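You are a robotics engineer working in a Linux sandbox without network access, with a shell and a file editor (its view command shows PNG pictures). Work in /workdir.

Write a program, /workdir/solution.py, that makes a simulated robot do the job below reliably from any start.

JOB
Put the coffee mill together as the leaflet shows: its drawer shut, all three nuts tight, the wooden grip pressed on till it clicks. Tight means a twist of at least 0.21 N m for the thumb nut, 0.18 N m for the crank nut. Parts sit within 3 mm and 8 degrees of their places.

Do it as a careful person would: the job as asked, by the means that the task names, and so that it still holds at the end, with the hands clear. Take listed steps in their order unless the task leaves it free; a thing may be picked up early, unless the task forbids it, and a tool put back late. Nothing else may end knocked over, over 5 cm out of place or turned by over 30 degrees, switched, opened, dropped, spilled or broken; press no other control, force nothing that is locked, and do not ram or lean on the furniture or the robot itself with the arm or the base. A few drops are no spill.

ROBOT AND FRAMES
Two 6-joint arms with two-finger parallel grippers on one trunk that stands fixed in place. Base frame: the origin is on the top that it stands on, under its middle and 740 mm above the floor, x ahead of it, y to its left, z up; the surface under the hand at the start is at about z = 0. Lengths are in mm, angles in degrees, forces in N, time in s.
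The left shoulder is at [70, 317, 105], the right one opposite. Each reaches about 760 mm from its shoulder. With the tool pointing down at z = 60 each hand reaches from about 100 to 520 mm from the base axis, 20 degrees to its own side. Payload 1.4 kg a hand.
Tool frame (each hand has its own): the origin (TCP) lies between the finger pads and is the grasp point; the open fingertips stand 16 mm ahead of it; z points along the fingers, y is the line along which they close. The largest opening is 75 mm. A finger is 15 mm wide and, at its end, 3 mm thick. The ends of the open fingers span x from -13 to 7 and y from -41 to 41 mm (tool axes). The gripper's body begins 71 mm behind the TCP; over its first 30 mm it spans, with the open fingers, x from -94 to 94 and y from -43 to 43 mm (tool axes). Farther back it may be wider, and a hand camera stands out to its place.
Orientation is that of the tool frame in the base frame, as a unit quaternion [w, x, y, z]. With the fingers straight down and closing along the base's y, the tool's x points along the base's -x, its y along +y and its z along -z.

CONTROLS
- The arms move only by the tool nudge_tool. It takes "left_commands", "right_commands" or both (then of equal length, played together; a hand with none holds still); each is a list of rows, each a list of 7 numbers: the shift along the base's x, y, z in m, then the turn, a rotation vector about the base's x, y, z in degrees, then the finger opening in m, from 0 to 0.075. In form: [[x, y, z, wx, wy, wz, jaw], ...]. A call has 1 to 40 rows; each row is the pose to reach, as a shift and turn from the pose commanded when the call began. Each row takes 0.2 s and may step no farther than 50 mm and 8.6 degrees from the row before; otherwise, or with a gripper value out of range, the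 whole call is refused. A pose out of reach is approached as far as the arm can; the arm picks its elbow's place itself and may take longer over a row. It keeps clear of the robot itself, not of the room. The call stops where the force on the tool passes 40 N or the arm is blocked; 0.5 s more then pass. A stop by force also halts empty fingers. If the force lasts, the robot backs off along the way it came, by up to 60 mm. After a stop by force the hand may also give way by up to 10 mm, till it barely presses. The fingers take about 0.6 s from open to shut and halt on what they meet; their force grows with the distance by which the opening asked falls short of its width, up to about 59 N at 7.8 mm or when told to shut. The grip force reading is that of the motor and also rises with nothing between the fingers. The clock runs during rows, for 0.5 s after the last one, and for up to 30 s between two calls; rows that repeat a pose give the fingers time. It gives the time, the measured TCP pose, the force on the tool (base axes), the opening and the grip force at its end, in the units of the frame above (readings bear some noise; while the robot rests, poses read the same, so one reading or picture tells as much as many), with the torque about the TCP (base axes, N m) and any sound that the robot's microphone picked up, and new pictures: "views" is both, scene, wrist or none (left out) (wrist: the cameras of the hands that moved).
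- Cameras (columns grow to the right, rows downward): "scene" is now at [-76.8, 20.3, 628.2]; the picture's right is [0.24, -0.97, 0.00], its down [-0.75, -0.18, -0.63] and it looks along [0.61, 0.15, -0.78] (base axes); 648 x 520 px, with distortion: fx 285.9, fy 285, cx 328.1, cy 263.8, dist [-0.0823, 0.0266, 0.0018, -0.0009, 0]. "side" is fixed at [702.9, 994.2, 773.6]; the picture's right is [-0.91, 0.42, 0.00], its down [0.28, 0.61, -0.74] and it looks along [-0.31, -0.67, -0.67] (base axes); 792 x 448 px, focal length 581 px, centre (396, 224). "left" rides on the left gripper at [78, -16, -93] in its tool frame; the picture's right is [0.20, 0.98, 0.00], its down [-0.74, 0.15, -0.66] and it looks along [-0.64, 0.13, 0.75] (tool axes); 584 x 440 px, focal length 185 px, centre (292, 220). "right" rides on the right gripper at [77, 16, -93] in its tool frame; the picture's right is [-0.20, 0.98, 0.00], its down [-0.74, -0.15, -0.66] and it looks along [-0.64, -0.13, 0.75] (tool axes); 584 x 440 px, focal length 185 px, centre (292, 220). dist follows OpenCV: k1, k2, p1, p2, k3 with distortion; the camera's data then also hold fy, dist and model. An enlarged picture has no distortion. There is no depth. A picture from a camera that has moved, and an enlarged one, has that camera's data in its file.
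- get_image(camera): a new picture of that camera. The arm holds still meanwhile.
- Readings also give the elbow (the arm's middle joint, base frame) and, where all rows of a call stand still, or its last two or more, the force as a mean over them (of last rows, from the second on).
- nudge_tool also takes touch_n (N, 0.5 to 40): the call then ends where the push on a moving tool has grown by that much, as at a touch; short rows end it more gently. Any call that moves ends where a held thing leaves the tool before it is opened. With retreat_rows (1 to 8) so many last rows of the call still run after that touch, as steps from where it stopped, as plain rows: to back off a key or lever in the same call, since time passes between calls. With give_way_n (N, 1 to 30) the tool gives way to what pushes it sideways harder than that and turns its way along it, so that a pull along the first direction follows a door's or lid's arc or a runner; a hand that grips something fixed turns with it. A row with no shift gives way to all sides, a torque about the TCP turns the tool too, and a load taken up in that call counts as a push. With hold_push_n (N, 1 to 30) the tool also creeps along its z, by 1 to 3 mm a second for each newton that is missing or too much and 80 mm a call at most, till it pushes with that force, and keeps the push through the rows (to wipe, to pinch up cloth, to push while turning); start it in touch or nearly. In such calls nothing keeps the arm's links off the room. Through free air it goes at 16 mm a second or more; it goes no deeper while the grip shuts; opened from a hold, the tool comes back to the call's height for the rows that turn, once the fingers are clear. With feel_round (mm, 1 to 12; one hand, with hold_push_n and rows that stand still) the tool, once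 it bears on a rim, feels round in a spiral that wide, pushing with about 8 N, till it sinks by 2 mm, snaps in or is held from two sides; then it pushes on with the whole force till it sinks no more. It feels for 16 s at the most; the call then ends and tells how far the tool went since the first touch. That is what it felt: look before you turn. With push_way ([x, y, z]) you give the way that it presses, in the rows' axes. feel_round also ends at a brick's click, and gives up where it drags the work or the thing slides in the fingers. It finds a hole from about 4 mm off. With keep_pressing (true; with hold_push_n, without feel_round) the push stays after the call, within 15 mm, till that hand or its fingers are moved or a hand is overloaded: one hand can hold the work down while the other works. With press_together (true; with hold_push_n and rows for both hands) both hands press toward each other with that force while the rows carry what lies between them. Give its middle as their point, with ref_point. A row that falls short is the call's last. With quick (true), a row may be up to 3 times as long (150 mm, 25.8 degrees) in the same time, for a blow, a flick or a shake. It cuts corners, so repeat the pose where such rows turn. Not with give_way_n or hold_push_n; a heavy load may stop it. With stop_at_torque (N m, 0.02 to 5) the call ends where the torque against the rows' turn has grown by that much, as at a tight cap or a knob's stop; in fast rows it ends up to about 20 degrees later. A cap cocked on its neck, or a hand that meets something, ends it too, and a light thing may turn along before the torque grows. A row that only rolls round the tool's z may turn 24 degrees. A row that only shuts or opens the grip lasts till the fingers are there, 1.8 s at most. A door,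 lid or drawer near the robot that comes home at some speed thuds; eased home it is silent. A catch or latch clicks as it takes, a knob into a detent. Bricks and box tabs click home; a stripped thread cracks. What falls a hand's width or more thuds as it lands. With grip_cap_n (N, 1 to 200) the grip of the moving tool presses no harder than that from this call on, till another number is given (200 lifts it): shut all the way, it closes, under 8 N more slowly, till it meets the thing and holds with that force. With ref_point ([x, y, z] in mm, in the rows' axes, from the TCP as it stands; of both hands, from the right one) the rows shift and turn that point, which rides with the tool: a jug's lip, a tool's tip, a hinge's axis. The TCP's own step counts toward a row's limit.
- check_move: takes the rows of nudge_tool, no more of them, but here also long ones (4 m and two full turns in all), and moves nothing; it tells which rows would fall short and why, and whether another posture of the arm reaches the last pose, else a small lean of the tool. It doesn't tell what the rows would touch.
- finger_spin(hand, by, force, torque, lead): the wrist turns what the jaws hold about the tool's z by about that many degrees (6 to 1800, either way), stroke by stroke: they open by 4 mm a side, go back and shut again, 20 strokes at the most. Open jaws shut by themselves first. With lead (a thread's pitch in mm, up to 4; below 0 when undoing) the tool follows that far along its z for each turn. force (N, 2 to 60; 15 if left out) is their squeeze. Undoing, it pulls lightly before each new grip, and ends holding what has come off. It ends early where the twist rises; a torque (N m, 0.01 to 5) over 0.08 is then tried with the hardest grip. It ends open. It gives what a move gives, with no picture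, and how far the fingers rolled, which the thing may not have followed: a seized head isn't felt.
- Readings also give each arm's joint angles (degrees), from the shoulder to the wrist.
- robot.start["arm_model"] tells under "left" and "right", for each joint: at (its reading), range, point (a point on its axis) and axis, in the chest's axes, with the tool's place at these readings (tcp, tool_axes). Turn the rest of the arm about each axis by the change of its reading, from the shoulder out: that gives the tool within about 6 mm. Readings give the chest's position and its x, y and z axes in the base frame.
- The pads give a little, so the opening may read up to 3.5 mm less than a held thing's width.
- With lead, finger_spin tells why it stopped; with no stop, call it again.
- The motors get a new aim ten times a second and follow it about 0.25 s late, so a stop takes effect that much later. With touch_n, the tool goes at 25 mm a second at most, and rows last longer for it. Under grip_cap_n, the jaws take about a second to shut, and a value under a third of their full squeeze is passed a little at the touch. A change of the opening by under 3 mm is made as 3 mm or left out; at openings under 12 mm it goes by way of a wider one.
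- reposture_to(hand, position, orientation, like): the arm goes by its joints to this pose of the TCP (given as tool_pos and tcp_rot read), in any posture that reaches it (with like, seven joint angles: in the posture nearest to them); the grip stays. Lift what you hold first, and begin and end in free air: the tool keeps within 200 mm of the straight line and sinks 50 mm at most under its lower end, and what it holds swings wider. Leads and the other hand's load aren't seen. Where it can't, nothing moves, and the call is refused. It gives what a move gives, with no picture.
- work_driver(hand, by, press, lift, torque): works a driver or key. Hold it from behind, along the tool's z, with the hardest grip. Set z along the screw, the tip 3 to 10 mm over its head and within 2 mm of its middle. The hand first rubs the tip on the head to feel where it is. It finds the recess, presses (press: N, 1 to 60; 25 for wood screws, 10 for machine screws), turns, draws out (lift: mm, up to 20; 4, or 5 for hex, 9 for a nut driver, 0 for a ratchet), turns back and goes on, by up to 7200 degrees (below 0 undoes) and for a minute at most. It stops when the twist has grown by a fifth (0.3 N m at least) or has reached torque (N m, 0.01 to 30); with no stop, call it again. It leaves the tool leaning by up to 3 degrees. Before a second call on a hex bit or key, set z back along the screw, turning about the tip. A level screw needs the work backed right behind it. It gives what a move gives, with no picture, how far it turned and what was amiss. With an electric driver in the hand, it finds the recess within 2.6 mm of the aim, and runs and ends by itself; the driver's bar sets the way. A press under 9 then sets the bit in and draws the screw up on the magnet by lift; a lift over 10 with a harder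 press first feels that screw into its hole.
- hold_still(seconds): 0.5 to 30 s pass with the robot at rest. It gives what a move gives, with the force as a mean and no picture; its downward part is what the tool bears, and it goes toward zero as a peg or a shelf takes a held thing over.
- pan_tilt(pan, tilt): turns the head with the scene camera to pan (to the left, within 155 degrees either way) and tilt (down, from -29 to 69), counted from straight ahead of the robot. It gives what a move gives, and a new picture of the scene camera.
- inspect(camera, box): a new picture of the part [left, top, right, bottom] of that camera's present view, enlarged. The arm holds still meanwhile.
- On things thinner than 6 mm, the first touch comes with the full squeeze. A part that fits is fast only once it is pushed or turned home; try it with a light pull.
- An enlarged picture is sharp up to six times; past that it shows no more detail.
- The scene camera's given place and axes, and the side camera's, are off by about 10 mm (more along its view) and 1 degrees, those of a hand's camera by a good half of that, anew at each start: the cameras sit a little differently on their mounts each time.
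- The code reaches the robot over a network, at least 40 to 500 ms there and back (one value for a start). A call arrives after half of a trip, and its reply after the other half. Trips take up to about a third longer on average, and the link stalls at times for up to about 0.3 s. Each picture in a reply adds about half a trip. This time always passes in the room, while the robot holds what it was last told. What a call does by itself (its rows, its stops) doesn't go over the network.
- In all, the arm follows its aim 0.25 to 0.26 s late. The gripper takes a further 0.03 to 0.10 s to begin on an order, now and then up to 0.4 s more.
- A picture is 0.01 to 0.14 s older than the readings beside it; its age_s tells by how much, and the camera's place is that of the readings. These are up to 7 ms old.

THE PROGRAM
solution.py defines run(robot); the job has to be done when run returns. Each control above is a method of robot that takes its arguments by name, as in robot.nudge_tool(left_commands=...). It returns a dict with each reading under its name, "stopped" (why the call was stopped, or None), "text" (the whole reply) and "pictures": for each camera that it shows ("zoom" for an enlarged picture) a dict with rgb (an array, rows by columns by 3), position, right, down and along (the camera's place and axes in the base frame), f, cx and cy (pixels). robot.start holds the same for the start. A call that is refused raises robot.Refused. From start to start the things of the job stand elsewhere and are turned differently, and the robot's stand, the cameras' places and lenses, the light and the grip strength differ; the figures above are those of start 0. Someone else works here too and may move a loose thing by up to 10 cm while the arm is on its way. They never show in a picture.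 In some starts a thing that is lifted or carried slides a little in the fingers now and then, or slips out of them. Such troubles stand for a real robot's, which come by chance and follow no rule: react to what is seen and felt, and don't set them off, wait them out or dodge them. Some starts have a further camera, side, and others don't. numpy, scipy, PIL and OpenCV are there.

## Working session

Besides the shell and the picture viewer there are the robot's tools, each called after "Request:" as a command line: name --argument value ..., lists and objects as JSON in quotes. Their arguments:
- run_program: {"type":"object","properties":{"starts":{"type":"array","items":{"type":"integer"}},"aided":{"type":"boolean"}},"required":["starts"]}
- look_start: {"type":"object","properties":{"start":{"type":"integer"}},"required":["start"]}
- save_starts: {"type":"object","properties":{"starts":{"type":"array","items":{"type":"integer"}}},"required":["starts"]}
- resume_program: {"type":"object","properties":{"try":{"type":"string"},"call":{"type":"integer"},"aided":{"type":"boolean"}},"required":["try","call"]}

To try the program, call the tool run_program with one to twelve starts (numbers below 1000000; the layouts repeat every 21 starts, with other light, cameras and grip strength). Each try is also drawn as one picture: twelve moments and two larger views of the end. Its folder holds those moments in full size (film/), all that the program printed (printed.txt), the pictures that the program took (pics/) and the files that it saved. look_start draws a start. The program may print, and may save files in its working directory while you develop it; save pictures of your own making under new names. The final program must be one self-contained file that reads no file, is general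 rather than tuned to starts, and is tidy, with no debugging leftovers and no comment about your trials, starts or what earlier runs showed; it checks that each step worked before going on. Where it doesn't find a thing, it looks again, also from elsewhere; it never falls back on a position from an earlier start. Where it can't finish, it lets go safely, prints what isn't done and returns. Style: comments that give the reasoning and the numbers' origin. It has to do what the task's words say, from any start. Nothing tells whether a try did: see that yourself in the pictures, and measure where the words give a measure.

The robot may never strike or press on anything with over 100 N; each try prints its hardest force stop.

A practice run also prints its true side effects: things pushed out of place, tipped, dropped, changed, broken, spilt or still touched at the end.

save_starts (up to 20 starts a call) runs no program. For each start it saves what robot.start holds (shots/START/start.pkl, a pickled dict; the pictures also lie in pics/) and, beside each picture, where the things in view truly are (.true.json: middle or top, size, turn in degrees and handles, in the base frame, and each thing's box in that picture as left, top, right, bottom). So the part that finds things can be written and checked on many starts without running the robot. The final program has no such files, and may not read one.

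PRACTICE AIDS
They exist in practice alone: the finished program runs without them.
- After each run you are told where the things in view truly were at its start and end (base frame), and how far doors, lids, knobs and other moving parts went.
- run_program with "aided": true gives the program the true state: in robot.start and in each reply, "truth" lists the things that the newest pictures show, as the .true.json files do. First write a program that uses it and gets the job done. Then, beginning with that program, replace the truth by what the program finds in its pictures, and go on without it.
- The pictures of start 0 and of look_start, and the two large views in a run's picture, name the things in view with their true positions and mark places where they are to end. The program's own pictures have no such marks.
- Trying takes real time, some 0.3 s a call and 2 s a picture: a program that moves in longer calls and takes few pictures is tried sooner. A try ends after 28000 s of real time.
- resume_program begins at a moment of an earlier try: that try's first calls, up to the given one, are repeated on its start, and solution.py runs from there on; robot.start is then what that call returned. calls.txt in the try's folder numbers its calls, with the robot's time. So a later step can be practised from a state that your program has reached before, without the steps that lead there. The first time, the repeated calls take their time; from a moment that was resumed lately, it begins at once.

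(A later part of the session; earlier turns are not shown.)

```bash
cd /workdir && cat tmp/old_hands.py src/e_bearings.py tmp/lib1.py tmp/s1.py
```

```text
# --------------------------------------------------------------------------------------
# Taking and putting.
# --------------------------------------------------------------------------------------

class Grasp:
    """The tool's pose in a part's frame, with the width between the pads. The fingertips go down
    to `low`; the pads bear on `depth` mm above that, over `point`."""

    def __init__(self, width, low, depth, lean, facing=0.0, point=(0, 0), cost=0.0):
        self.width, self.lean, self.cost = width, lean, cost
        self.opening = min(75.0, width + 16)
        R = tool_rot(facing, lean)
        # The pad's middle line runs 19 degrees off the tool's z, and the tip is 11 mm wide.
        tip = vec(*point, low + 5.5 * abs(math.sin(math.radians(lean)))) + along(facing) * depth / 2 * math.tan(math.radians(lean - 19))
        self.tool = pose(tip - R @ FINGER_TIP, R)


def likes(kind, step=12):
    """The turns about its own axis that leave a part as it was."""
    return [pose(R=rz(turn)) for turn in range(0, 360, kind.period or step)]


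def backed_off(T, distance):
    """The pose from which the tool comes in: between straight above and straight behind."""
    return shifted(T, distance * unit(2 * Z - T[:3, 2]))


class Hands(Survey):
    def settle(self, arm, T, within=0.45, tries=6):
        """The joints stick and stop some 0.5 mm off, at random; nudge them till the TCP is at T."""
        for _ in range(tries):
            miss = T[:3, 3] - arm.T[:3, 3]
            if norm(miss * (1, 1, 0.5)) < within:
                return True
            arm.trim(0.7)
            arm.play([arm.command_for(T)] * 2)
        return False

    def rate(self, room, poses, gap, least=0.5):
        """How good a run of tool poses is, from its clearance and the joints' slack; None if blocked."""
        spare = min(slack(room.side, T) for T in poses)
        if spare < 2:
            return None
        clear = 99.0
        for T in poses:
            clear = min(clear, room.at(T, gap))
            if clear < least:
                return None
        q = solve_arm(room.side, poses[0])
        return min(clear, 12) + 0.4 * min(spare, 20) - 0.03 * abs(q[5]) - 0.03 * abs(q[4])

    def take_thing(self, arm, thing, grasp, turn):
        """Pick a thing up off the table. `turn` is the like pose of it to which the grasp applies."""
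        self.travel(arm, backed_off(thing.T @ turn @ grasp.tool, 40), grasp.opening)
        fit = self.sight_loose(thing, arm.side)
        if fit is None:
            raise Trouble(f"the {thing.kind.name} isn't where it was")
        seen = flat(*fit.p[:2], yaw_of(fit.T) if thing.kind.period else yaw_of(thing.T), fit.p[2]) @ turn
        T = seen @ grasp.tool
        arm.line(backed_off(T, 20), T, speed=60, rest=1)
        self.settle(arm, T, 0.9, 2)
        arm.grip(0)
        if abs(arm.gap - grasp.width + 1) > 3:
            raise Trouble(f"the fingers missed the {thing.kind.name}")
        hold = inv(arm.T) @ seen
        arm.held, arm.hold, thing.holder = thing, hold @ pose(hold[1, :3] * (grasp.tool[:3, 1] @ -grasp.tool[:3, 3] - hold[1, 3])), arm
        arm.line(shifted(arm.aimed, 30 * Z), speed=60, rest=1)
        arm.trim()
        return self.sight_held(arm)

    def sink(self, arm, T, speed=25):
        """Lower the hand to T. Gives whether it got there: the joints' friction alone leaves it
        up to 1.2 mm short, and beyond that the arm bears on something with 3 N for each mm."""
        arm.line(T, speed=speed, rest=1)
        if 1.0 < arm.T[2, 3] - T[2, 3] < 2.0:
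            arm.line(shifted(T, -1.5 * Z), speed=speed, rest=1)
        return arm.T[2, 3] - T[2, 3] < 1.0

    def feel_in(self, arm, T, capture, doubt=(1.5, 0.9), tries=14):
        """Get a bore over its shaft. T is the tool's pose at first touch. The wrist is too soft
        to slide the part about, so it is dabbed down where the hole most likely is; each miss
        rules out what lies within `capture` mm. Gives the pose found, with the part 3.5 mm in."""
        ticks = np.arange(-7, 7.01, 0.35)
        ahead, aside = np.meshgrid(ticks, ticks, indexing="ij")
        axes = rz(heading(T[:3, 1]) - 90)
        belief = (1 + (ahead / doubt[0]) ** 2 / 4 + (aside / doubt[1]) ** 2 / 4) ** -3
        for _ in range(tries):
            best = ndimage.gaussian_filter(belief, capture / 0.7).argmax()
            aim = shifted(T, axes @ (ahead.flat[best], aside.flat[best], 0))
            # Coming from above, the joints have taken up their play before the last step.
            arm.line(shifted(aim, 8 * Z), shifted(aim, 2.5 * Z), speed=40, rest=1)
            self.settle(arm, shifted(aim, 2.5 * Z), max(0.5, capture / 2.5), 3)
            landed = (arm.T[:3, 3] - T[:3, 3]) @ axes
            if self.sink(arm, shifted(aim, -3.5 * Z)):
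                return aim
            belief *= 1 - 0.85 * np.exp(-(((ahead - landed[0]) ** 2 + (aside - landed[1]) ** 2) / capture ** 2) ** 2)
            arm.line(shifted(aim, 5 * Z), speed=40)
        raise Trouble(f"the {arm.held.kind.name} doesn't go on")


# --------------------------------------------------------------------------------------
# Calibration. The readings come from the motors, and the cameras sit a little off their
# given places. One Kalman filter learns all of that from pictures of the case and fingers.
# --------------------------------------------------------------------------------------

def gravity_torques(side, q):
    """Rough torques (N m) of the arm's own weight; the joints bend in proportion."""
    shoulder, elbow, wrist, cross, T = arm_points(side, q)
    places = np.array([(shoulder + elbow) / 2, (elbow + wrist) / 2, (wrist + cross) / 2, apply(T, (-40, 0, -100))])
    weights = vec(1.2, 0.9, 0.45, 0.9) * 9.81e-3
    pitch_axis = rz(q[0])[:, 1]
    joints = ((shoulder, pitch_axis), (elbow, pitch_axis), (wrist, pitch_axis), (cross, T[:3, :3] @ along(-q[5])), (cross, T[:3, 2]))
    torques = np.zeros(6)
    for k, (point, axis) in enumerate(joints):
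        moment = weights[min(k, 3):] @ (places[min(k, 3):] - point)
        torques[k + 1] = moment[0] * axis[1] - moment[1] * axis[0]
    return torques


def offset_pose(six):
    return pose(six[:3], rot(six[3:]))


def difference(A, B, pivot):
    """The step (shift, turn about the pivot) that takes B to A."""
    M = A @ inv(B)
    return np.r_[apply(M, pivot) - pivot, rotvec(M)]


class Viewpoint:
    """A camera's pose, with the readings from which it follows."""

    def __init__(self, name, given, bearings):
        self.name, self.given, self.camera = name, given, bearings.camera(name, given)


class Bearings:
    """The filter's state: for each arm 6 joint offsets, 6 sags and 6 numbers of its camera's
    mount; 6 for the scene camera; and the case's x, y and yaw, which serves as the landmark."""

    ARM = {"left": 0, "right": 18}
    SCENE, PLACE = np.arange(36, 42), np.arange(42, 45)

    def __init__(self, mounts):
        self.mounts = mounts
        # The spreads are those that the robot's description gives. The sag (degrees per N m)
        # shows in the wrist's small motors; 0.45 was measured on its pitch.
        mean = np.r_[np.zeros(6), 0, 0, 0, 0.45, 0.35, 0, np.zeros(6)]
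        arm = np.r_[1.2, 1.0, 1.0, 1.3, 1.8, 3.0, 0, 0.08, 0.1, 0.1, 0.25, 0.2, 4, 4, 9, 0.4, 0.4, 0.4]
        self.x = np.r_[mean, mean, np.zeros(9)]
        self.P = np.diag(np.r_[arm, arm, 8, 8, 16, 0.8, 0.8, 0.8, 0, 0, 0] ** 2)

    def bend(self, side, q, x=None):
        own = (self.x if x is None else x)[self.ARM[side]:]
        return own[:6] + own[6:12] * gravity_torques(side, q)

    def tool(self, side, q, x=None):
        """Where the tool truly is when the joints read q."""
        return forward(side, q + self.bend(side, q, x))

    def reading_for(self, side, true_q):
        return true_q - self.bend(side, true_q - self.bend(side, true_q))

    def mount(self, side, x=None):
        first = self.ARM[side] + 12
        return self.mounts[side] @ offset_pose((self.x if x is None else x)[first:first + 6])

    def camera(self, name, given, x=None):
        """A camera's true pose; `given` is the scene camera's given pose, or an arm's joints."""
        if name == "scene":
            return given @ offset_pose((self.x if x is None else x)[self.SCENE])
        return self.tool(name, given, x) @ self.mount(name, x)

    def case(self, x=None):
        return flat(*(self.x if x is None else x)[self.PLACE])

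    def forget_case(self, T, shift, turn):
        """The case has moved, to about T."""
        self.x[self.PLACE] = T[0, 3], T[1, 3], yaw_of(T)
        self.P[self.PLACE], self.P[:, self.PLACE] = 0, 0
        self.loosen_case(shift, turn)

    def loosen_case(self, shift, turn):
        self.P[self.PLACE, self.PLACE] += vec(shift, shift, turn) ** 2

    def seeming(self, view, placed, pivot):
        """Where a thing at placed(x) should seem to be in this view, and how that changes with x."""
        def seems(x):
            return view.camera @ inv(self.camera(view.name, view.given, x)) @ placed(x)

        T = seems(self.x)
        own = self.SCENE if view.name == "scene" else self.ARM[view.name] + np.arange(18)
        H = np.zeros((6, len(self.x)))
        for k in np.r_[own, self.PLACE]:
            H[:, k] = difference(seems(self.x + 0.01 * np.eye(len(self.x))[k]), T, pivot) / 0.01
        return T, H

    def doubt(self, view, placed, pivot):
        """Covariance of where a thing at placed(x) may seem to be."""
        H = self.seeming(view, placed, pivot)[1]
        return H @ self.P @ H.T + self.jitter(view, pivot)

    @staticmethod
    def jitter(view, pivot):
        """What the filter can't explain: 0.3 mm and 0.1 degrees of the camera's pose in each picture."""
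        lever = np.eye(6)
        lever[:3, 3:] = np.cross(np.eye(3), pivot - view.camera[:3, 3]).T * np.pi / 180
        return lever @ spread(0.3, 0.1) @ lever.T

    def learn(self, view, mesh, placed, others=(), noise=None, least=0.5):
        """Fit a mesh where placed(x) has it and take the result in. Gives the fit, or None."""
        pivot = apply(placed(self.x), mesh.points.mean(0))
        noise = self.jitter(view, pivot) if noise is None else noise
        before = self.x.copy()
        for round_ in range(3):
            T, H = self.seeming(view, placed, pivot)
            S = H @ self.P @ H.T + noise
            if round_ == 0:
                fit = locate(view, mesh, T, S, pivot, others, tries=4, restarts=24)
            else:
                fit = refine([view], mesh, T, S, pivot, others)
            if fit.cover < least or fit.count < 60 or fit.strain > 7:
                self.x = before
                return None
            gain = self.P @ H.T @ np.linalg.inv(S)
            self.x = self.x + gain @ fit.step
            # A long step isn't linear, so it is taken again from where it led.
            if norm(fit.step[:3]) * norm(fit.step[3:]) < 4:
                break
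        self.P = self.P - gain @ (S - fit.covariance) @ gain.T
        return fit
def eye_pose(side,bear,room,target,az,el,dist,gap=75):
    """tool pose whose camera looks at target from that direction, target above the fingers"""
    best=None
    for lean in (-10,0,10,20,30,40):
        for df in (0,-25,25):
            R=tool_rot(az+df,lean); eye=target-dist*(rz(az)@vec(math.cos(math.radians(el)),0,-math.sin(math.radians(el))))
            T=pose(eye-R@bear.mount(side)[:3,3],R); l=apply(inv(T),target)-bear.mount(side)[:3,3]
            # angle from the tool axis toward the fingers
            a=math.degrees(math.atan2(-l[0],l[2])); s=math.degrees(math.atan2(l[1],l[2]))
            if not -2<a<24 or abs(s)>35 or room.at(T,gap)<25: continue
            c=abs(a-10)+abs(df)*0.2
            if best is None or c<best[0]: best=(c,T)

def park(side): return pose(ARM_FOOT[side]*(1,1,0)+vec(0,0,270)+190*along(50 if side=='left' else 10),tool_rot(50 if side=='left' else 10,45))
def dump(b,tag):
    d=dict(table=getattr(b,'table',None),tints=b.table_tints,x=b.bearings.x,P=b.bearings.P,mounts=b.bearings.mounts,lenses=b.lenses,truth=TRUTH,things=[(t.kind.name,t.lying,t.seat,t.holder and t.holder.side,t.doubt) for t in b.things],arms={s:(a.aim,a.jaw,a.hold) for s,a in b.arms.items()},calls=b.robot.calls,extra=getattr(b,'extra',{}))
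    b.take(b.robot.hold_still(seconds=0.5)); d['calls']=b.robot.calls
    pickle.dump(d,open('state_%s.pkl'%tag,'wb')); log('STATE',tag,'call',b.robot.calls,'clock',b.robot.clock)
def restore(robot,f,cls=None):
    d=pickle.load(open(f,'rb')); robot=Spy(robot); robot.start=dict(robot.start,pictures=d['lenses']); robot.calls=d['calls']; b=(cls or Hands)(robot); TRUTH.update(d['truth'])
    b.bearings.x,b.bearings.P,b.bearings.mounts=d['x'],d['P'],d['mounts']; K={k.name:k for k in globals().values() if isinstance(k,Kind)}; b.extra=d['extra']; b.table=d.get('table'); b.table_tints=d.get('tints',{})
    for s,(aim,jaw,hold) in d['arms'].items(): b.arms[s].aim,b.arms[s].jaw,b.arms[s].hold=aim,jaw,hold
    for n,T,seat,h,dbt in d['things']:
        t=Thing(K[n],T,b); t.seat=seat; t.doubt=dbt; b.things.append(t)
        if h: t.holder=b.arms[h]; b.arms[h].held=t
    return b
def begin(robot):
    robot=Spy(robot); b=Hands(robot); B=b.bearings
    for side in SIDES: b.travel(b.arms[side],shifted(b.arms[side].T,10*Z)) 
    for side in SIDES:
        a=b.arms[side]; b.sight_fingers(a); a.grip(45); b.sight_fingers(a); a.grip(75)
    def fill():
        b.things=[]
        for n,(k,off) in NAMES.items():
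            if n not in TRUTH: continue
            T=true_pose(n)
            if k is GRIP: T=pose(TRUTH[n]['centre'],rz(TRUTH[n]['yaw'])@ry(86))@pose((0,0,-19))
            b.things.append(Thing(k,T,b))
            if k is SPINDLE: b.things.append(Thing(BLOCK,flat(*T[:2,3],0),b))
    B.forget_case(true_pose('mill case'),0.4,0.4); fill()
    for side in SIDES: b.travel(b.arms[side],park(side))
    robot.get_image(camera='scene'); fill(); b.sight_case('scene')
    side='left'; a=b.arms[side]; target=apply(B.case(),(0,0,60)); h=heading(target-ARM_FOOT[side]); r=norm((target-ARM_FOOT[side])[:2]); n=0
    for az,el,dist in [(h,45,max(300,r-150)),(h+40,50,max(280,r-150)),(h+70,65,270),(h,70,260),(h-70,65,270),(h-40,45,max(300,r-150))]:
        T=eye_pose(side,B,b.room(a),target,az,el,dist)
        if T is None: continue
        b.travel(a,T); b.sight_case(side)
    fill(); log(len(b.things),B.x[:18]); return b
def plan(b,arm,thing,grasps,seats,path):
    """best (grasp, turn, seat)"""
    best=None; r0=b.room(arm,skip=[thing]); C=b.bearings.case()
    for g in grasps:
        picks=[(b.rate(r0,[thing.T@t@g.tool,backed_off(thing.T@t@g.tool,40),shifted(thing.T@t@g.tool,30*Z)],g.opening),i) for i,t in enumerate(likes(thing.kind))]
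        puts=[(b.rate(r0,[C@s@pose(d)@g.tool for d in path],g.width+8),i) for i,s in enumerate(seats)]
        picks=[p for p in picks if p[0] is not None]; puts=[p for p in puts if p[0] is not None]
        if picks and puts:
            c=max(picks)[0]+max(puts)[0]-g.cost
            if best is None or c>best[0]: best=(c,g,likes(thing.kind)[max(picks)[1]],seats[max(puts)[1]])
    log('PLAN',thing.kind.name,best and (round(best[0],1),best[1].lean,round(yaw_of(thing.T@best[2]@best[1].tool)+180),round(yaw_of(C@best[3]@best[1].tool)+180)))
    return best[1:]
def let_go(b,arm,seat,more=14):
    t=arm.held; arm.grip(min(75,arm.gap+more)); t.seat,t.holder,arm.held=seat,None,None
def say(arm,tag,P=None):
    log('   ',tag,'#%d'%arm.rig.robot.calls,'part',(inv(arm.rig.bearings.case())@arm.T@arm.hold)[:3,3],'lag',arm.aim[:3,3]-arm.read[:3,3],rotvec(arm.aim@inv(arm.read)),'F',arm.force,'gap',arm.gap)
def part_at(arm): return (inv(arm.rig.bearings.case())@arm.T@arm.hold)[:3,3]
def peck_map(b,a,T,gate,n,r,sink=3.0,up=3.0,seed=0):
    rng=np.random.default_rng(seed); out=[]
    for k in range(n):
        o=vec(*rng.uniform(-r,r,2),0); a.line(shifted(T,o+(gate+up)*Z),speed=30,rest=1); p0=part_at(a)
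        a.line(shifted(T,o+(gate-sink)*Z),speed=20,rest=1); p1=part_at(a)
        log('   peck',p0,p1,'lag',a.aim[:3,3]-a.read[:3,3],'F',a.force); out.append((p1,o))
        a.line(shifted(T,o+(gate+up)*Z),speed=40)
    return out
def tr(b,n):
    b.robot.get_image(camera='scene'); return (inv(b.bearings.case())@true_pose(n))[:3,3]
def plan2(b,arm,thing,grasps,z,release):
    sp=b.the(SPINDLE); sp.kind=Kind('x',SPINDLE.mesh,[post(3,0,141)]); r=plan(b,arm,thing,grasps,[pose((0,0,z))@k for k in likes(WASHER)],[(0,0,226-z),(0,0,release-z)]); sp.kind=SPINDLE; return r
def ring_down(b,a,t,name,seat,z,release):
    B=b.bearings; top=206
    T=B.case()@seat@inv(a.hold); H=top-z
    a.line(shifted(T,(H+3)*Z),speed=30,rest=1); b.settle(a,shifted(T,(H+3)*Z),0.8,3); say(a,'hover'); tell(b,name,'steel spindle')
    for h in (top-4,top-10,top-16,top-24,release):
        if h<release: continue
        a.line(shifted(T,(h-z)*Z),speed=25,rest=1); say(a,h)
        if a.aim[2,3]-a.read[2,3]<-2.2: break
    tell(b,name,'steel spindle'); b.look('left',t.middle,30); let_go(b,a,seat,10); tell(b,name,'steel spindle')
    a.line(shifted(a.aimed,(top+15-a.T[2,3]+15)*Z)); tell(b,name,'steel spindle'); dump(b,t.kind.name.split()[0])
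def ring_on(b,a,t,name,grasps,z,release):
    B=b.bearings; top=206
    g,turn,seat=plan2(b,a,t,grasps,z,release)
    b.take_thing(a,t,g,turn); log(inv(g.tool)[:3,3],a.hold[:3,3],rotvec(a.hold@g.tool),a.gap)
    b.travel(a,B.case()@seat@pose((0,0,top+12-z))@inv(a.hold)); b.sight_held(a); b.look('left',apply(B.case(),(0,0,top)),25)
    ring_down(b,a,t,name,seat,z,release)
def arc_of(b,a,t,g,P,gap):
    room=b.room(a,skip=[t]); ok=[]
    for th in range(0,360,10):
        T=P@pose(R=rz(th))@g.tool; ok.append(slack(a.side,T)>3 and room.at(T,gap)>1)
    best=(0,0)
    for i in range(36):
        n=0
        while n<36 and ok[(i-n)%36]: n+=1
        best=max(best,(n,i))
    return best[1]*10,(best[0]-1)*10
def nut_truth(b,P):
    b.robot.get_image(camera='scene')
    c=[x for x in b.robot.truth if x['name'].endswith('nut') and norm(vec(*x['centre'][:2])-P[:2,3])<25]
    return [(x['centre'],x['yaw'],x['tilt'],x['foot_top_z']) for x in c]
def tsay(a,tag): log('   ',tag,'#%d'%a.rig.robot.calls,part_at(a),'lag',a.aim[:3,3]-a.read[:3,3],rotvec(a.aim@inv(a.read)),'F',a.force,'M',a.rig.robot.last[a.side+'_torque'],'gap',a.gap)
def note(self,kind,fit,score,shown): log('      try v%d'%(self.robot.n-1),kind.name,fit.p,'cover %.2f n%d col %.2f shown %.2f'%(fit.cover,fit.count,score[0],shown[0]))
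Survey.note=note
_adopt=Survey.adopt
def adopt(self,t):
    _adopt(self,t); log('   FOUND',t.kind.name,t.middle,'%.0f'%yaw_of(t.T))
Survey.adopt=adopt
def score_survey(b):
    for t in b.things:
        c=[(norm(apply(t.T,t.kind.middle)[:2]-x['centre'][:2]),n,x) for n,x in TRUTH.items() if n in NAMES and NAMES[n][0] is t.kind]
        if c:
            d,n,x=min(c,key=lambda c:c[0]); log('RES',n,apply(t.T,t.kind.middle)[:2]-x['centre'][:2],'%.0f'%(wrap(yaw_of(t.T)-x['yaw'],t.kind.period) if t.kind.period else 0),'BAD' if d>20 else '')
    log('RES missing',[k.name for k in b.missing()],'clock',b.robot.clock,'cpu',time.process_time(),'pics',b.robot.n)
def run(robot):
    robot=Spy(robot); b=Survey(robot)
    try: b.survey()
    except Trouble as e: log('RES TROUBLE',e)
    score_survey(b); dump(b,'survey')
```

```bash
cd /workdir && cat tmp/e11.py tmp/e12.py; cat dev.py; sed -n 1,60p src/d_vision.py
```

```text
def tile(b,name,box):
    b.box_around=lambda n,p: box
    v=b.look(name); del b.box_around; return v
def run(robot):
    robot=Spy(robot); b=Hands(robot); B=b.bearings; idx={}
    def mark(tag): idx.setdefault(tag,[]).append(robot.n-1)
    def parkat(side,az): return pose(ARM_FOOT[side]*(1,1,0)+vec(0,0,270)+190*along(az),tool_rot(az,45))
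    for side in SIDES:
        a=b.arms[side]; b.travel(a,parkat(side,a.q[0]))
        b.sight_fingers(a); a.grip(45); b.sight_fingers(a); a.grip(75)
    b.look('scene'); mark('first')
    b.travel(b.arms['left'],parkat('left',62))
    b.look('scene'); mark('whole')
    W,H=648,520
    for i in range(2):
        for j in range(2): tile(b,'scene',[i*W*0.45,j*H*0.45,i*W*0.45+W*0.55,j*H*0.45+H*0.55]); mark('tiles')
    B.forget_case(true_pose('mill case'),0.4,0.4); b.things=[Thing(CASE,true_pose('mill case'),b)]
    b.sight_case('scene'); mark('case')
    for n,t in list(TRUTH.items()):
        if n=='mill case': continue
        b.look('scene',vec(*t['centre']),max(t['size'])/2+25); mark(n)
    ceiling=placed_blocks([slab(-2000,2000,-2000,2000,0,155)],np.eye(4)); old=b.room
    lf=TRUTH.get('mill leaflet'); extra=[]
    if lf: extra=[placed_blocks([slab(-lf['size'][0]/2,lf['size'][0]/2,-lf['size'][1]/2,lf['size'][1]/2,0,300)],flat(*lf['centre'][:2],lf['yaw']))]
    for n,t in TRUTH.items():
        if n in ('steel spindle',): extra.append(placed_blocks([post(30,0,160)],flat(*t['centre'][:2])))
    b.room=lambda arm,skip=(),e=(): old(arm,skip,extra)
    a=b.arms['left']; C=B.case()[:3,3]; hd=heading(C-ARM_FOOT['left'])
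    for target,az,el,dist in [(apply(B.case(),(0,0,60)),hd,40,380),(apply(B.case(),(0,0,60)),hd-20,45,320),(vec(230,560,0),55,55,320),(C+150*along(hd+20),hd,50,350),(vec(330,150,0),-25,55,320)]:
        E=eye_pose('left',B,b.room(a),target,az,el,dist)
        if E is None: log('no eye',target); continue
        try: b.travel(a,E)
        except Trouble as e: log(e); continue
        if target[2]>0: b.sight_case('left'); mark('handcase')
        b.look('left'); mark('hand')
        tile(b,'left',[131,0,453,242]); mark('handtile')
    pickle.dump((idx,TRUTH,B.x),open('idx.pkl','wb'))
def park(side): return pose(ARM_FOOT[side]*(1,1,0)+vec(0,0,270)+190*along(10),tool_rot(10,45))
def run(robot):
    b=begin(robot); a=b.arms['left']; B=b.bearings; t=b.the(COVER); dump(b,'cal')
    def where(n='hopper cover'):
        b.robot.get_image(camera='scene'); return TRUTH[n]['centre'],TRUTH[n]['yaw'],TRUTH[n]['tilt']
    corners=np.array([(x,y,15.3) for x in(-5.5,5.4) for y in(-2.9,2.9)])
    for roll,lean,start,press in ((0,46,-12,1.5),(0,46,-16,3),(65,52,7,1.5),(65,55,7,1.0),(90,55,7,1.5)):
        t.lying=true_pose('hopper cover'); c=t.T[:3,3]; h=heading(c-ARM_FOOT['left']); u=along(h)
        R=tool_rot(h,lean)@rz(roll)
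        if roll and (R@B.mount('left')[:3,3])[2]<(tool_rot(h,lean)@rz(-roll)@B.mount('left')[:3,3])[2]: R=tool_rot(h,lean)@rz(-roll)
        w=corners@R.T; low=w[w[:,2]<w[:,2].min()+0.3].mean(0)
        T=pose(c+16*Z+start*u-low,R)
        log('try',roll,lean,start,press,'clear',b.room(a,skip=[t]).at(T,0),slack('left',T))
        try: b.travel(a,shifted(T,25*Z),0)
        except Trouble as e: log(e); continue
        f=b.sight_loose(t,'left')
        if f: T=shifted(T,f.p-c)
        a.line(shifted(T,3*Z),speed=40,rest=1); b.settle(a,shifted(T,3*Z),0.6,3)
        for d in (0,1,2,3):
            if d>press: d=press
            a.line(shifted(T,-d*Z),speed=20,rest=1); log('  down',d,a.T[:3,3]-T[:3,3],a.force)
            if d==press: break
        b.look('left',c,45); log('  before',where())
        for s in (6,12,20,30):
            a.line(shifted(T,-press*Z-s*u),speed=30,rest=1); log('  drag',s,(a.T[:3,3]-T[:3,3])@rz(h),a.force,where())
        a.line(shifted(T,25*Z-30*u)); log('  after',where())
    t.lying=true_pose('hopper cover'); b.travel(a,park('left'),75); dump(b,'raked')
    # slide the case
    case=b.the(CASE); room=b.room(a,skip=[case]); C=B.case(); best=None
    for sy in (-1,1):
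        for f in (0,180):
            for lean in (0,10,20,30,45):
                g=Grasp(41.2,82.5,6,lean,f,(0,sy*39.2)); s=b.rate(room,[C@g.tool,shifted(C@g.tool,30*Z)],56)
                if s and (best is None or s>best[0]): best=(s,g,sy,f,lean)
    log(best); g=best[1]; T=C@g.tool
    b.travel(a,shifted(T,35*Z),56); a.line(T,speed=40,rest=1); b.settle(a,T,1,2); a.grip(0); log('gap',a.gap)
    goal=flat(*(C[:2,3]+(20,75)),yaw_of(C)-35); hold=inv(C)@a.T
    for k in range(40):
        now=a.T@inv(hold); now=flat(*now[:2,3],yaw_of(now)); d,ang=apart(now,goal)
        if d<4 and ang<3: break
        want=between(now,goal,min(1,1/max(d/12,ang/5)))@hold
        qa=solve_arm('left',a.aim)+(solve_arm('left',want)-a.true_q)*0.9
        try: r=a.play([between(a.aim,forward('left',qa),s) for s in (0.34,0.67,1)],pressing=True)
        except Trouble as e: log(e); break
        log(k,'d %.0f a %.0f'%(d,ang),'tilt %.1f z %.1f'%(tilt_of(a.T@inv(hold)),(a.T-C@hold)[2,3]),'lag',solve_arm('left',a.aim)-a.q,'F',a.force,a.gap,where('mill case') if k%3==0 else '')
    a.line(a.T,speed=100,rest=1); a.grip(56); a.line(shifted(a.aimed,40*Z)); log(where('mill case'),goal[:2,3],yaw_of(goal))
import sys,pickle,glob,json,os
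def load(*names):
    g={}
    for n in names:
        exec(compile(open(f'/workdir/src/{n}.py').read(),n,'exec'),g)
    return g
import numpy as np, cv2
np.set_printoptions(precision=2,suppress=True,linewidth=200)
def draw(g,view,items,scale=1,img=None,gain=1.0,count=900):
    im=cv2.resize(np.clip(view.rgb*gain,0,255).astype(np.uint8),None,fx=scale,fy=scale,interpolation=cv2.INTER_CUBIC) if img is None else img
    cols=[(0,255,0),(255,0,255),(0,255,255),(255,255,0),(255,128,0)]
    for k,(m,T) in enumerate(items):
        e,s=g['outline'](view,m,T,[x for j,x in enumerate(items) if j!=k],count)
        if not len(e): continue
        P,_=g['edge_points'](m,e,s); at=(view.project(g['apply'](T,P))+0.5)*scale-0.5
        at=np.round(at).astype(int); ok=(at[:,0]>=0)&(at[:,1]>=0)&(at[:,0]<im.shape[1])&(at[:,1]<im.shape[0]); at=at[ok]
        im[at[:,1],at[:,0]]=cols[k%5]
        if scale>1: im[np.minimum(at[:,1]+1,im.shape[0]-1),at[:,0]]=cols[k%5]
    return im
def grid(ims,cols,out='/workdir/tmp/a.png'):
    h=max(i.shape[0] for i in ims); w=max(i.shape[1] for i in ims); rows=(len(ims)+cols-1)//cols
    W=np.zeros((rows*h,cols*w,3),np.uint8)
    for k,i in enumerate(ims): W[k//cols*h:k//cols*h+i.shape[0],k%cols*w:k%cols*w+i.shape[1]]=i
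    cv2.imwrite(out,W[...,::-1])
def things(t):
    out={}
    for x in t: out[x['name']+('2' if x['name'] in out else '')]=x
    return out
CORE=('a_geom','b_mesh','c_parts','d_vision','e_bearings','f_room','g_rig')
def loadview(g,f):
    d=pickle.load(open(f,'rb')); d['rgb']=cv2.imdecode(d['png'],1)[...,::-1]
    v=g['View'](d,d['camera']); v.name=d['name']; v.given=d['given']; v.d=d
    if v.name!='scene':
        b=g['Bearings'](d['mounts']); b.x=d['x']; v.hiders=[g['finger_mesh'](d['gap'][v.name]).at(g['inv'](b.mount(v.name)))]
    return v


# --------------------------------------------------------------------------------------
# Pictures, and fitting a mesh to the edges in them.
# --------------------------------------------------------------------------------------

class View:
    """An undistorted picture with its camera's pose (axes: right, down, along)."""

    def __init__(self, picture, camera=None):
        self.rgb = np.ascontiguousarray(picture["rgb"])
        self.f, self.centre = float(picture["f"]), vec(picture["cx"], picture["cy"]) - 0.5
        self.size = vec(*self.rgb.shape[1::-1])
        self.camera = camera_pose(picture) if camera is None else camera
        self.hiders = []            # meshes in the camera's own frame, such as the fingers
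        self.blind = np.zeros(self.rgb.shape[:2], np.uint8)         # where the arms may show
        # The root lifts the faint edges between dark faces; the blur takes the grain out.
        self.smooth = cv2.GaussianBlur(np.sqrt(self.rgb.astype(np.float32) + 8) * 16, (0, 0), 0.9)
        self._blurred, self._grain = {1: self.smooth}, {}

    def local(self, points):
        return (np.asarray(points, float) - self.camera[:3, 3]) @ self.camera[:3, :3]

    def pixels(self, local):
        return local[..., :2] / np.maximum(local[..., 2:], 1e-3) * self.f + self.centre

    def project(self, points):
        return self.pixels(self.local(points))

    def inside(self, pixels, margin=2):
        return ((pixels > margin) & (pixels < self.size - 1 - margin)).all(-1)

    def rays(self, pixels):
        d = (np.asarray(pixels, float) - self.centre) / self.f
        return np.concatenate([d, np.ones(d.shape[:-1] + (1,))], -1) @ self.camera[:3, :3].T

    def on_level(self, pixels, z):
        """Where the lines of sight through these pixels meet the height z."""
        d, eye = self.rays(pixels), self.camera[:3, 3]
        return eye + d * ((z - eye[2]) / np.minimum(d[..., 2:], -1e-3))

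    def sample(self, pixels, image=None):
        at = np.asarray(pixels, np.float32)
        image = self.smooth if image is None else image
        # remap wants a picture of places, with sides under 32768.
        count = at.size // 2
        grid = np.resize(at, (count // 256 + 1, 256, 2))
        values = cv2.remap(image, grid, None, cv2.INTER_LINEAR, borderMode=cv2.BORDER_REPLICATE)
        return values.reshape(-1, *image.shape[2:])[:count].reshape(at.shape[:-1] + image.shape[2:])

    def blurred(self, scale):
        if scale not in self._blurred:
            self._blurred[scale] = cv2.GaussianBlur(self.smooth, (0, 0), 0.6 * scale)
        return self._blurred[scale]

    def grain(self, shrink):
        """Edge directions (as doubled angles, so their sense doesn't count), each weighted from
        0 for a plain face to 1 for a clear edge, in the picture made `shrink` times smaller."""
        if shrink not in self._grain:
            image = np.ascontiguousarray(self.blurred(shrink)[::shrink, ::shrink])
```

```bash
cd /workdir && sed -n 60,300p src/d_vision.py
```

```text
            image = np.ascontiguousarray(self.blurred(shrink)[::shrink, ::shrink])
            gx, gy = (cv2.Sobel(image, cv2.CV_32F, *d, scale=1 / 8) for d in ((1, 0), (0, 1)))
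            xx, yy, xy = (gx * gx).sum(2), (gy * gy).sum(2), (gx * gy).sum(2)
            full = xx + yy + 16.0 * shrink ** 0.5
            self._grain[shrink] = np.dstack([(xx - yy) / full, 2 * xy / full])
        return self._grain[shrink]


def camera_pose(picture):
    u, _, vt = np.linalg.svd(np.column_stack([picture["right"], picture["down"], picture["along"]]))
    return pose(picture["position"], u @ vt)


def hidden(local_points, solids, tolerance=0.6):
    """Which points lie behind a face of these (points, faces) pairs, all in the camera's frame."""
    found = np.zeros(len(local_points), bool)
    if not len(local_points):
        return found
    distance = np.linalg.norm(local_points, axis=1)
    rays = (local_points / distance[:, None]).astype(np.float32)
    for points, faces in solids:
        a, b, c = points[faces].transpose(1, 0, 2)
        walls = np.stack([np.cross(a, b), np.cross(b, c), np.cross(c, a)])
        volume = (walls[0] * c).sum(1)
        walls, volume = walls[:, volume < -1e-6].astype(np.float32), volume[volume < -1e-6]
        i, k = np.nonzero((rays @ walls[0].T <= 0) & (rays @ walls[1].T <= 0) & (rays @ walls[2].T <= 0))
        reach = volume[k] / np.minimum((walls[:, k].sum(0) * rays[i]).sum(1), -1e-9)
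        found[i[reach < distance[i] - tolerance]] = True
    return found


def solids_in(view, mesh, T, others):
    placed = [(mesh, T)] + list(others)
    return [(view.local(apply(P, m.points)), m.faces) for m, P in placed] + [(m.points, m.faces) for m in view.hiders]


def outline(view, mesh, T, others=(), count=350):
    """Points spread evenly along the mesh's visible edges: (edge number, share of its length)."""
    local = view.local(apply(T, mesh.points))
    eye = apply(inv(T), view.camera[:3, 3])
    front = ((eye - mesh.points[mesh.faces[:, 0]]) * mesh.normals).sum(1) > 0
    a, b, left, right = mesh.edges.T
    drawn = (front[left] != front[right]) | (mesh.creased & front[left])
    drawn = np.nonzero(drawn & (local[a, 2] > 12) & (local[b, 2] > 12))[0]
    if not len(drawn):
        return drawn, np.zeros(0)
    at = view.pixels(local)
    ends = np.cumsum(np.minimum(np.linalg.norm(at[a[drawn]] - at[b[drawn]], axis=1), 900) + 1e-9)
    marks = np.arange(0.5, ends[-1], max(2.0, ends[-1] / (3 * count)))
    k = np.searchsorted(ends, marks)
    share = 1 - (ends[k] - marks) / np.diff(ends, prepend=0)[k]
    edge = drawn[k]
    points = local[a[edge]] + share[:, None] * (local[b[edge]] - local[a[edge]])
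    at = view.pixels(points)
    keep = np.nonzero(view.inside(at, 4) & (view.sample(at, view.blind) == 0))[0]
    keep = keep[np.linspace(0, len(keep) - 1, min(len(keep), 2 * count)).astype(int)]
    keep = keep[~hidden(points[keep], solids_in(view, mesh, T, others))]
    return edge[keep], share[keep]


def patches(view, mesh, T, others=(), count=200):
    """Points spread evenly over the mesh as it shows: the points, their paints, and whether each is in sight."""
    corners = mesh.points[mesh.faces]
    toward = apply(inv(T), view.camera[:3, 3]) - corners[:, 0]
    shown = np.cumsum(np.maximum((toward * mesh.normals).sum(1), 0) * mesh.areas)
    face = np.searchsorted(shown, (np.arange(count) + 0.5) / count * shown[-1])
    points = np.einsum("nk,nkj->nj", np.random.default_rng(0).dirichlet((1, 1, 1), count), corners[face])
    own = ~hidden(view.local(apply(T, points)), solids_in(view, mesh, T, ())[:1])
    local = view.local(apply(T, points[own]))
    seen = (local[:, 2] > 12) & view.inside(view.pixels(local)) & ~hidden(local, solids_in(view, mesh, T, others)[1:])
    return points[own], mesh.paints[face[own]], seen


def edge_points(mesh, edge, share):
    """The points themselves and their edges' directions, in the mesh's frame."""
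    a, b = mesh.points[mesh.edges[edge, 0]], mesh.points[mesh.edges[edge, 1]]
    return a + share[:, None] * (b - a), (b - a) / (np.linalg.norm(b - a, axis=1, keepdims=True) + 1e-12)


def drawn_at(view, T, points, directions):
    """Where edge points fall in the picture, and the unit normals of their edges there."""
    at = view.project(apply(T, points))
    run = view.project(apply(T, points + 0.1 * directions)) - at
    run /= np.linalg.norm(run, axis=1, keepdims=True) + 1e-12
    return at, np.c_[-run[:, 1], run[:, 0]]


def nearest_edges(view, at, normals, reach):
    """For each point, the offset along its normal to the likeliest edge within reach (pixels),
    and how clear that edge is, from 0 to 1."""
    scale = 1 if reach < 8 else 2 if reach < 16 else 4      # a wide search heeds bold edges only
    steps = np.arange(-math.ceil(reach / scale) - 2, math.ceil(reach / scale) + 2.01, 0.5) * scale
    run = np.c_[normals[:, 1], -normals[:, 0]]
    line = at[:, None] + steps[None, :, None] * normals[:, None]
    profile = sum(view.sample(line + s * run[:, None], view.blurred(scale)) for s in (-2.0, 0.0, 2.0)) / 3
    slope = np.linalg.norm(profile[:, 4:] - profile[:, :-4], axis=2) / 2
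    before, here, after = slope[:, :-2], slope[:, 1:-1], slope[:, 2:]
    offsets = steps[3:-3]
    clear = here ** 2 / (here ** 2 + 3.0 ** 2 * scale)
    worth = np.where((here >= before) & (here > after), clear * np.exp(-0.5 * (offsets / (0.6 * reach)) ** 2), 0)
    i, k = np.arange(len(at)), worth.argmax(1)
    fine = 0.25 * (before - after)[i, k] / np.minimum((before - 2 * here + after)[i, k], -1e-6)
    return offsets[k] + scale * np.clip(fine, -0.25, 0.25), np.where(worth[i, k] > 0, clear[i, k], 0)


def best_shifts(view, at, normals, reach, shrink, count=1):
    """The shifts of the whole outline, within reach (pixels), that lay it best on the edges."""
    grain = view.grain(shrink)
    r = int(reach / shrink) + 1
    spots = np.round(at / shrink).astype(int)
    low, high = spots.min(0), spots.max(0) + 1
    template = np.zeros((high[1] - low[1], high[0] - low[0], 2), np.float32)
    np.add.at(template, (spots[:, 1] - low[1], spots[:, 0] - low[0]),
              np.c_[normals[:, 0] ** 2 - normals[:, 1] ** 2, 2 * normals[:, 0] * normals[:, 1]])
    padded = np.pad(grain, ((r + 1, r + 1), (r + 1, r + 1), (0, 0)))
    window = padded[low[1] + 1:high[1] + 2 * r + 1, low[0] + 1:high[0] + 2 * r + 1]
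    score = cv2.matchTemplate(np.ascontiguousarray(window), template, cv2.TM_CCORR) / len(at)
    y, x = np.mgrid[-r:r + 1, -r:r + 1]
    score *= 1 - 0.15 * (x * x + y * y) / r ** 2
    peaks = np.argwhere(score == ndimage.maximum_filter(score, 5))
    peaks = peaks[np.argsort(-score[peaks[:, 0], peaks[:, 1]])[:count]]
    return [(float(score[j, i]), vec(i - r, j - r) * shrink) for j, i in peaks]


def spread(shift, turn, axes=None):
    """Covariance of a pose's error (shift, then turn) from standard deviations along given axes."""
    A = np.kron(np.eye(2), np.eye(3) if axes is None else axes[:3, :3])
    return A @ np.diag(np.r_[np.broadcast_to(shift, 3), np.broadcast_to(turn, 3)] ** 2 + 1e-8) @ A.T


def stepped(T, step, pivot):
    """T after a step (shift, turn about the pivot) in base axes."""
    return shifted(turned(T, step[3:], pivot), step[:3])


def motion_rows(view, world, pivot):
    """How the pixels of these points move with each of a step's six numbers."""
    local = view.local(world)
    dx = np.c_[np.ones(len(local)), np.zeros(len(local)), -local[:, 0] / local[:, 2]]
    dy = np.c_[np.zeros(len(local)), np.ones(len(local)), -local[:, 1] / local[:, 2]]
    d = np.stack([dx, dy], 1) @ view.camera[:3, :3].T * (view.f / local[:, 2])[:, None, None]
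    return np.concatenate([d, np.cross((world - pivot)[:, None], d) * np.pi / 180], 2)


class Fit:
    """A fitted pose: its covariance, and the share of the outline that lies on real edges."""

    def __init__(self, T, cover=0.0, count=0, covariance=None, step=None, strain=0.0):
        self.T, self.cover, self.count, self.covariance = T, cover, count, covariance
        self.step, self.strain = np.zeros(6) if step is None else step, strain

    @property
    def p(self):
        return self.T[:3, 3]

    def merit(self):
        return self.cover - 0.004 * self.strain ** 2


def refine(views, mesh, T0, prior, pivot, others=(), step=None, reaches=(7, 5, 3.5, 2.5, 2), count=350):
    """Gauss-Newton on the distances between the drawn and the seen edges, held toward T0 by the prior."""
    step = np.zeros(6) if step is None else step.copy()
    stiffness = np.linalg.inv(prior)
    fit = Fit(T0)
    for round_, reach in enumerate(reaches):
        T = stepped(T0, step, pivot)
        if round_ in (0, len(reaches) - 3):
            marks = [edge_points(mesh, *outline(view, mesh, T, others, count)) for view in views]
        rows, misses, clears = [], [], []
        for view, (points, directions) in zip(views, marks):
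            if len(points):
                at, normals = drawn_at(view, T, points, directions)
                miss, clear = nearest_edges(view, at, normals, reach)
                rows.append(np.einsum("nk,nkj->nj", normals, motion_rows(view, apply(T, points), pivot + step[:3])))
                misses.append(miss)
                clears.append(clear)
        if sum(map(len, misses)) < 12:
            return Fit(T)
        J, miss, clear = np.vstack(rows), np.concatenate(misses), np.concatenate(clears)
        change = np.zeros(6)
        for _ in range(4):
            left = miss - J @ change
            # Neighbouring points err alike, so all of them together count as 60 of 0.5 px each.
            weight = clear / (1 + (left / (0.3 * reach)) ** 2) ** 2 * min(1, 60 / len(miss)) / max(0.5, reach / 8) ** 2
            information = J.T @ (J * weight[:, None]) + stiffness
            change = np.linalg.solve(information, J.T @ (weight * miss) - stiffness @ step)
        step += change
        cover = float(np.mean(clear * np.exp(-0.5 * ((miss - J @ change) / 1.2) ** 2)))
        fit = Fit(stepped(T0, step, pivot), cover, len(miss), np.linalg.inv(information), step,
                  float(np.sqrt(step @ stiffness @ step)))
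    return fit


def locate(view, mesh, T0, prior, pivot=None, others=(), turns=(0,), tries=2, more_views=(), restarts=0):
    """Find a mesh near T0: slide its outline over the picture as far as the prior allows, at
    each of the turns about its own axis, then refine the best places from coarse to fine.
    Restarts shake the best fit loose from where it may have caught on the wrong edges."""
    pivot = apply(T0, mesh.points.mean(0)) if pivot is None else pivot
    starts = []
    for turn in turns:
        T = T0 @ pose(R=rz(turn))
        points, directions = edge_points(mesh, *outline(view, mesh, T, others, 200))
        if len(points) < 12:
            continue
        rows = motion_rows(view, apply(T, points), pivot)
        G = rows.mean(0)
        scatter = G @ prior @ G.T + np.eye(2) * 0.01
        reach = min(3 * math.sqrt(np.linalg.eigvalsh(scatter)[1]) + 3, 300)
        gain = prior @ G.T @ np.linalg.inv(scatter)
        # What a shift can't mend: how far the outline may still be warped, in pixels.
        rest = prior - gain @ G @ prior
        warp = math.sqrt(np.einsum("nki,ij,nkj->", rows, rest, rows) / len(rows))
        # The outline is tried nearer and farther too, along the way it warps most.
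        root = np.linalg.cholesky(rest + 1e-9 * np.eye(6))
        worst = root @ np.linalg.svd(rows.reshape(-1, 6) @ root, full_matrices=False)[2][0]
        for share in (0,) if warp < 2 else (0, -1.2, 1.2) if warp < 6 else (0, -0.7, 0.7, -1.4, 1.4, -2.1, 2.1):
            at, normals = drawn_at(view, stepped(T, share * worst, pivot), points, directions)
            seen = view.inside(at)
            if seen.sum() >= 12:
                shrink = 4 if warp > 6 else 2 if warp > 2 or reach > 60 and np.ptp(at, axis=0).max() > 70 else 1
                starts += [(score * (1 - 0.02 * share ** 2), T, share * worst + gain @ shift, warp)
                           for score, shift in best_shifts(view, at[seen], normals[seen], reach, shrink, tries)]
    starts.sort(key=lambda start: -start[0])
    fits = [refine([view, *more_views], mesh, T, prior, pivot, others, step,
                   [r for r in (24, 16, 11) if r < 2 * warp] + [7, 5, 3.5, 2.5, 2])
            for score, T, step, warp in starts[:tries] if score > 0.6 * starts[0][0]]
    best = max(fits, key=Fit.merit, default=Fit(T0))
    dice = np.random.default_rng(0)
    for attempt in range(restarts if fits else 0):
        # Two starts that end at one well covered place are enough.
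        if best.cover > 0.6 and sum(fit.cover > best.cover - 0.03 for fit in fits) >= 2:
            break
        origin = stepped(best.T, np.r_[-best.step[:3], 0, 0, 0], pivot)
        origin = stepped(origin, np.r_[0, 0, 0, -best.step[3:]], pivot)
        shake = np.linalg.cholesky(prior) @ dice.normal(0, 0.25 + 0.25 * (attempt % 3), 6)
        # The outline's middle stays where it was found; only its warp changes.
        fits.append(refine([view, *more_views], mesh, origin, prior, pivot, others, best.step + shake - gain @ G @ shake,
                           [r for r in (32, 24, 16, 16, 11, 11) if r < 3 * warp] + [7, 7, 5, 3.5, 2.5, 2], 200))
        best = max(fits, key=Fit.merit)
    return best
```

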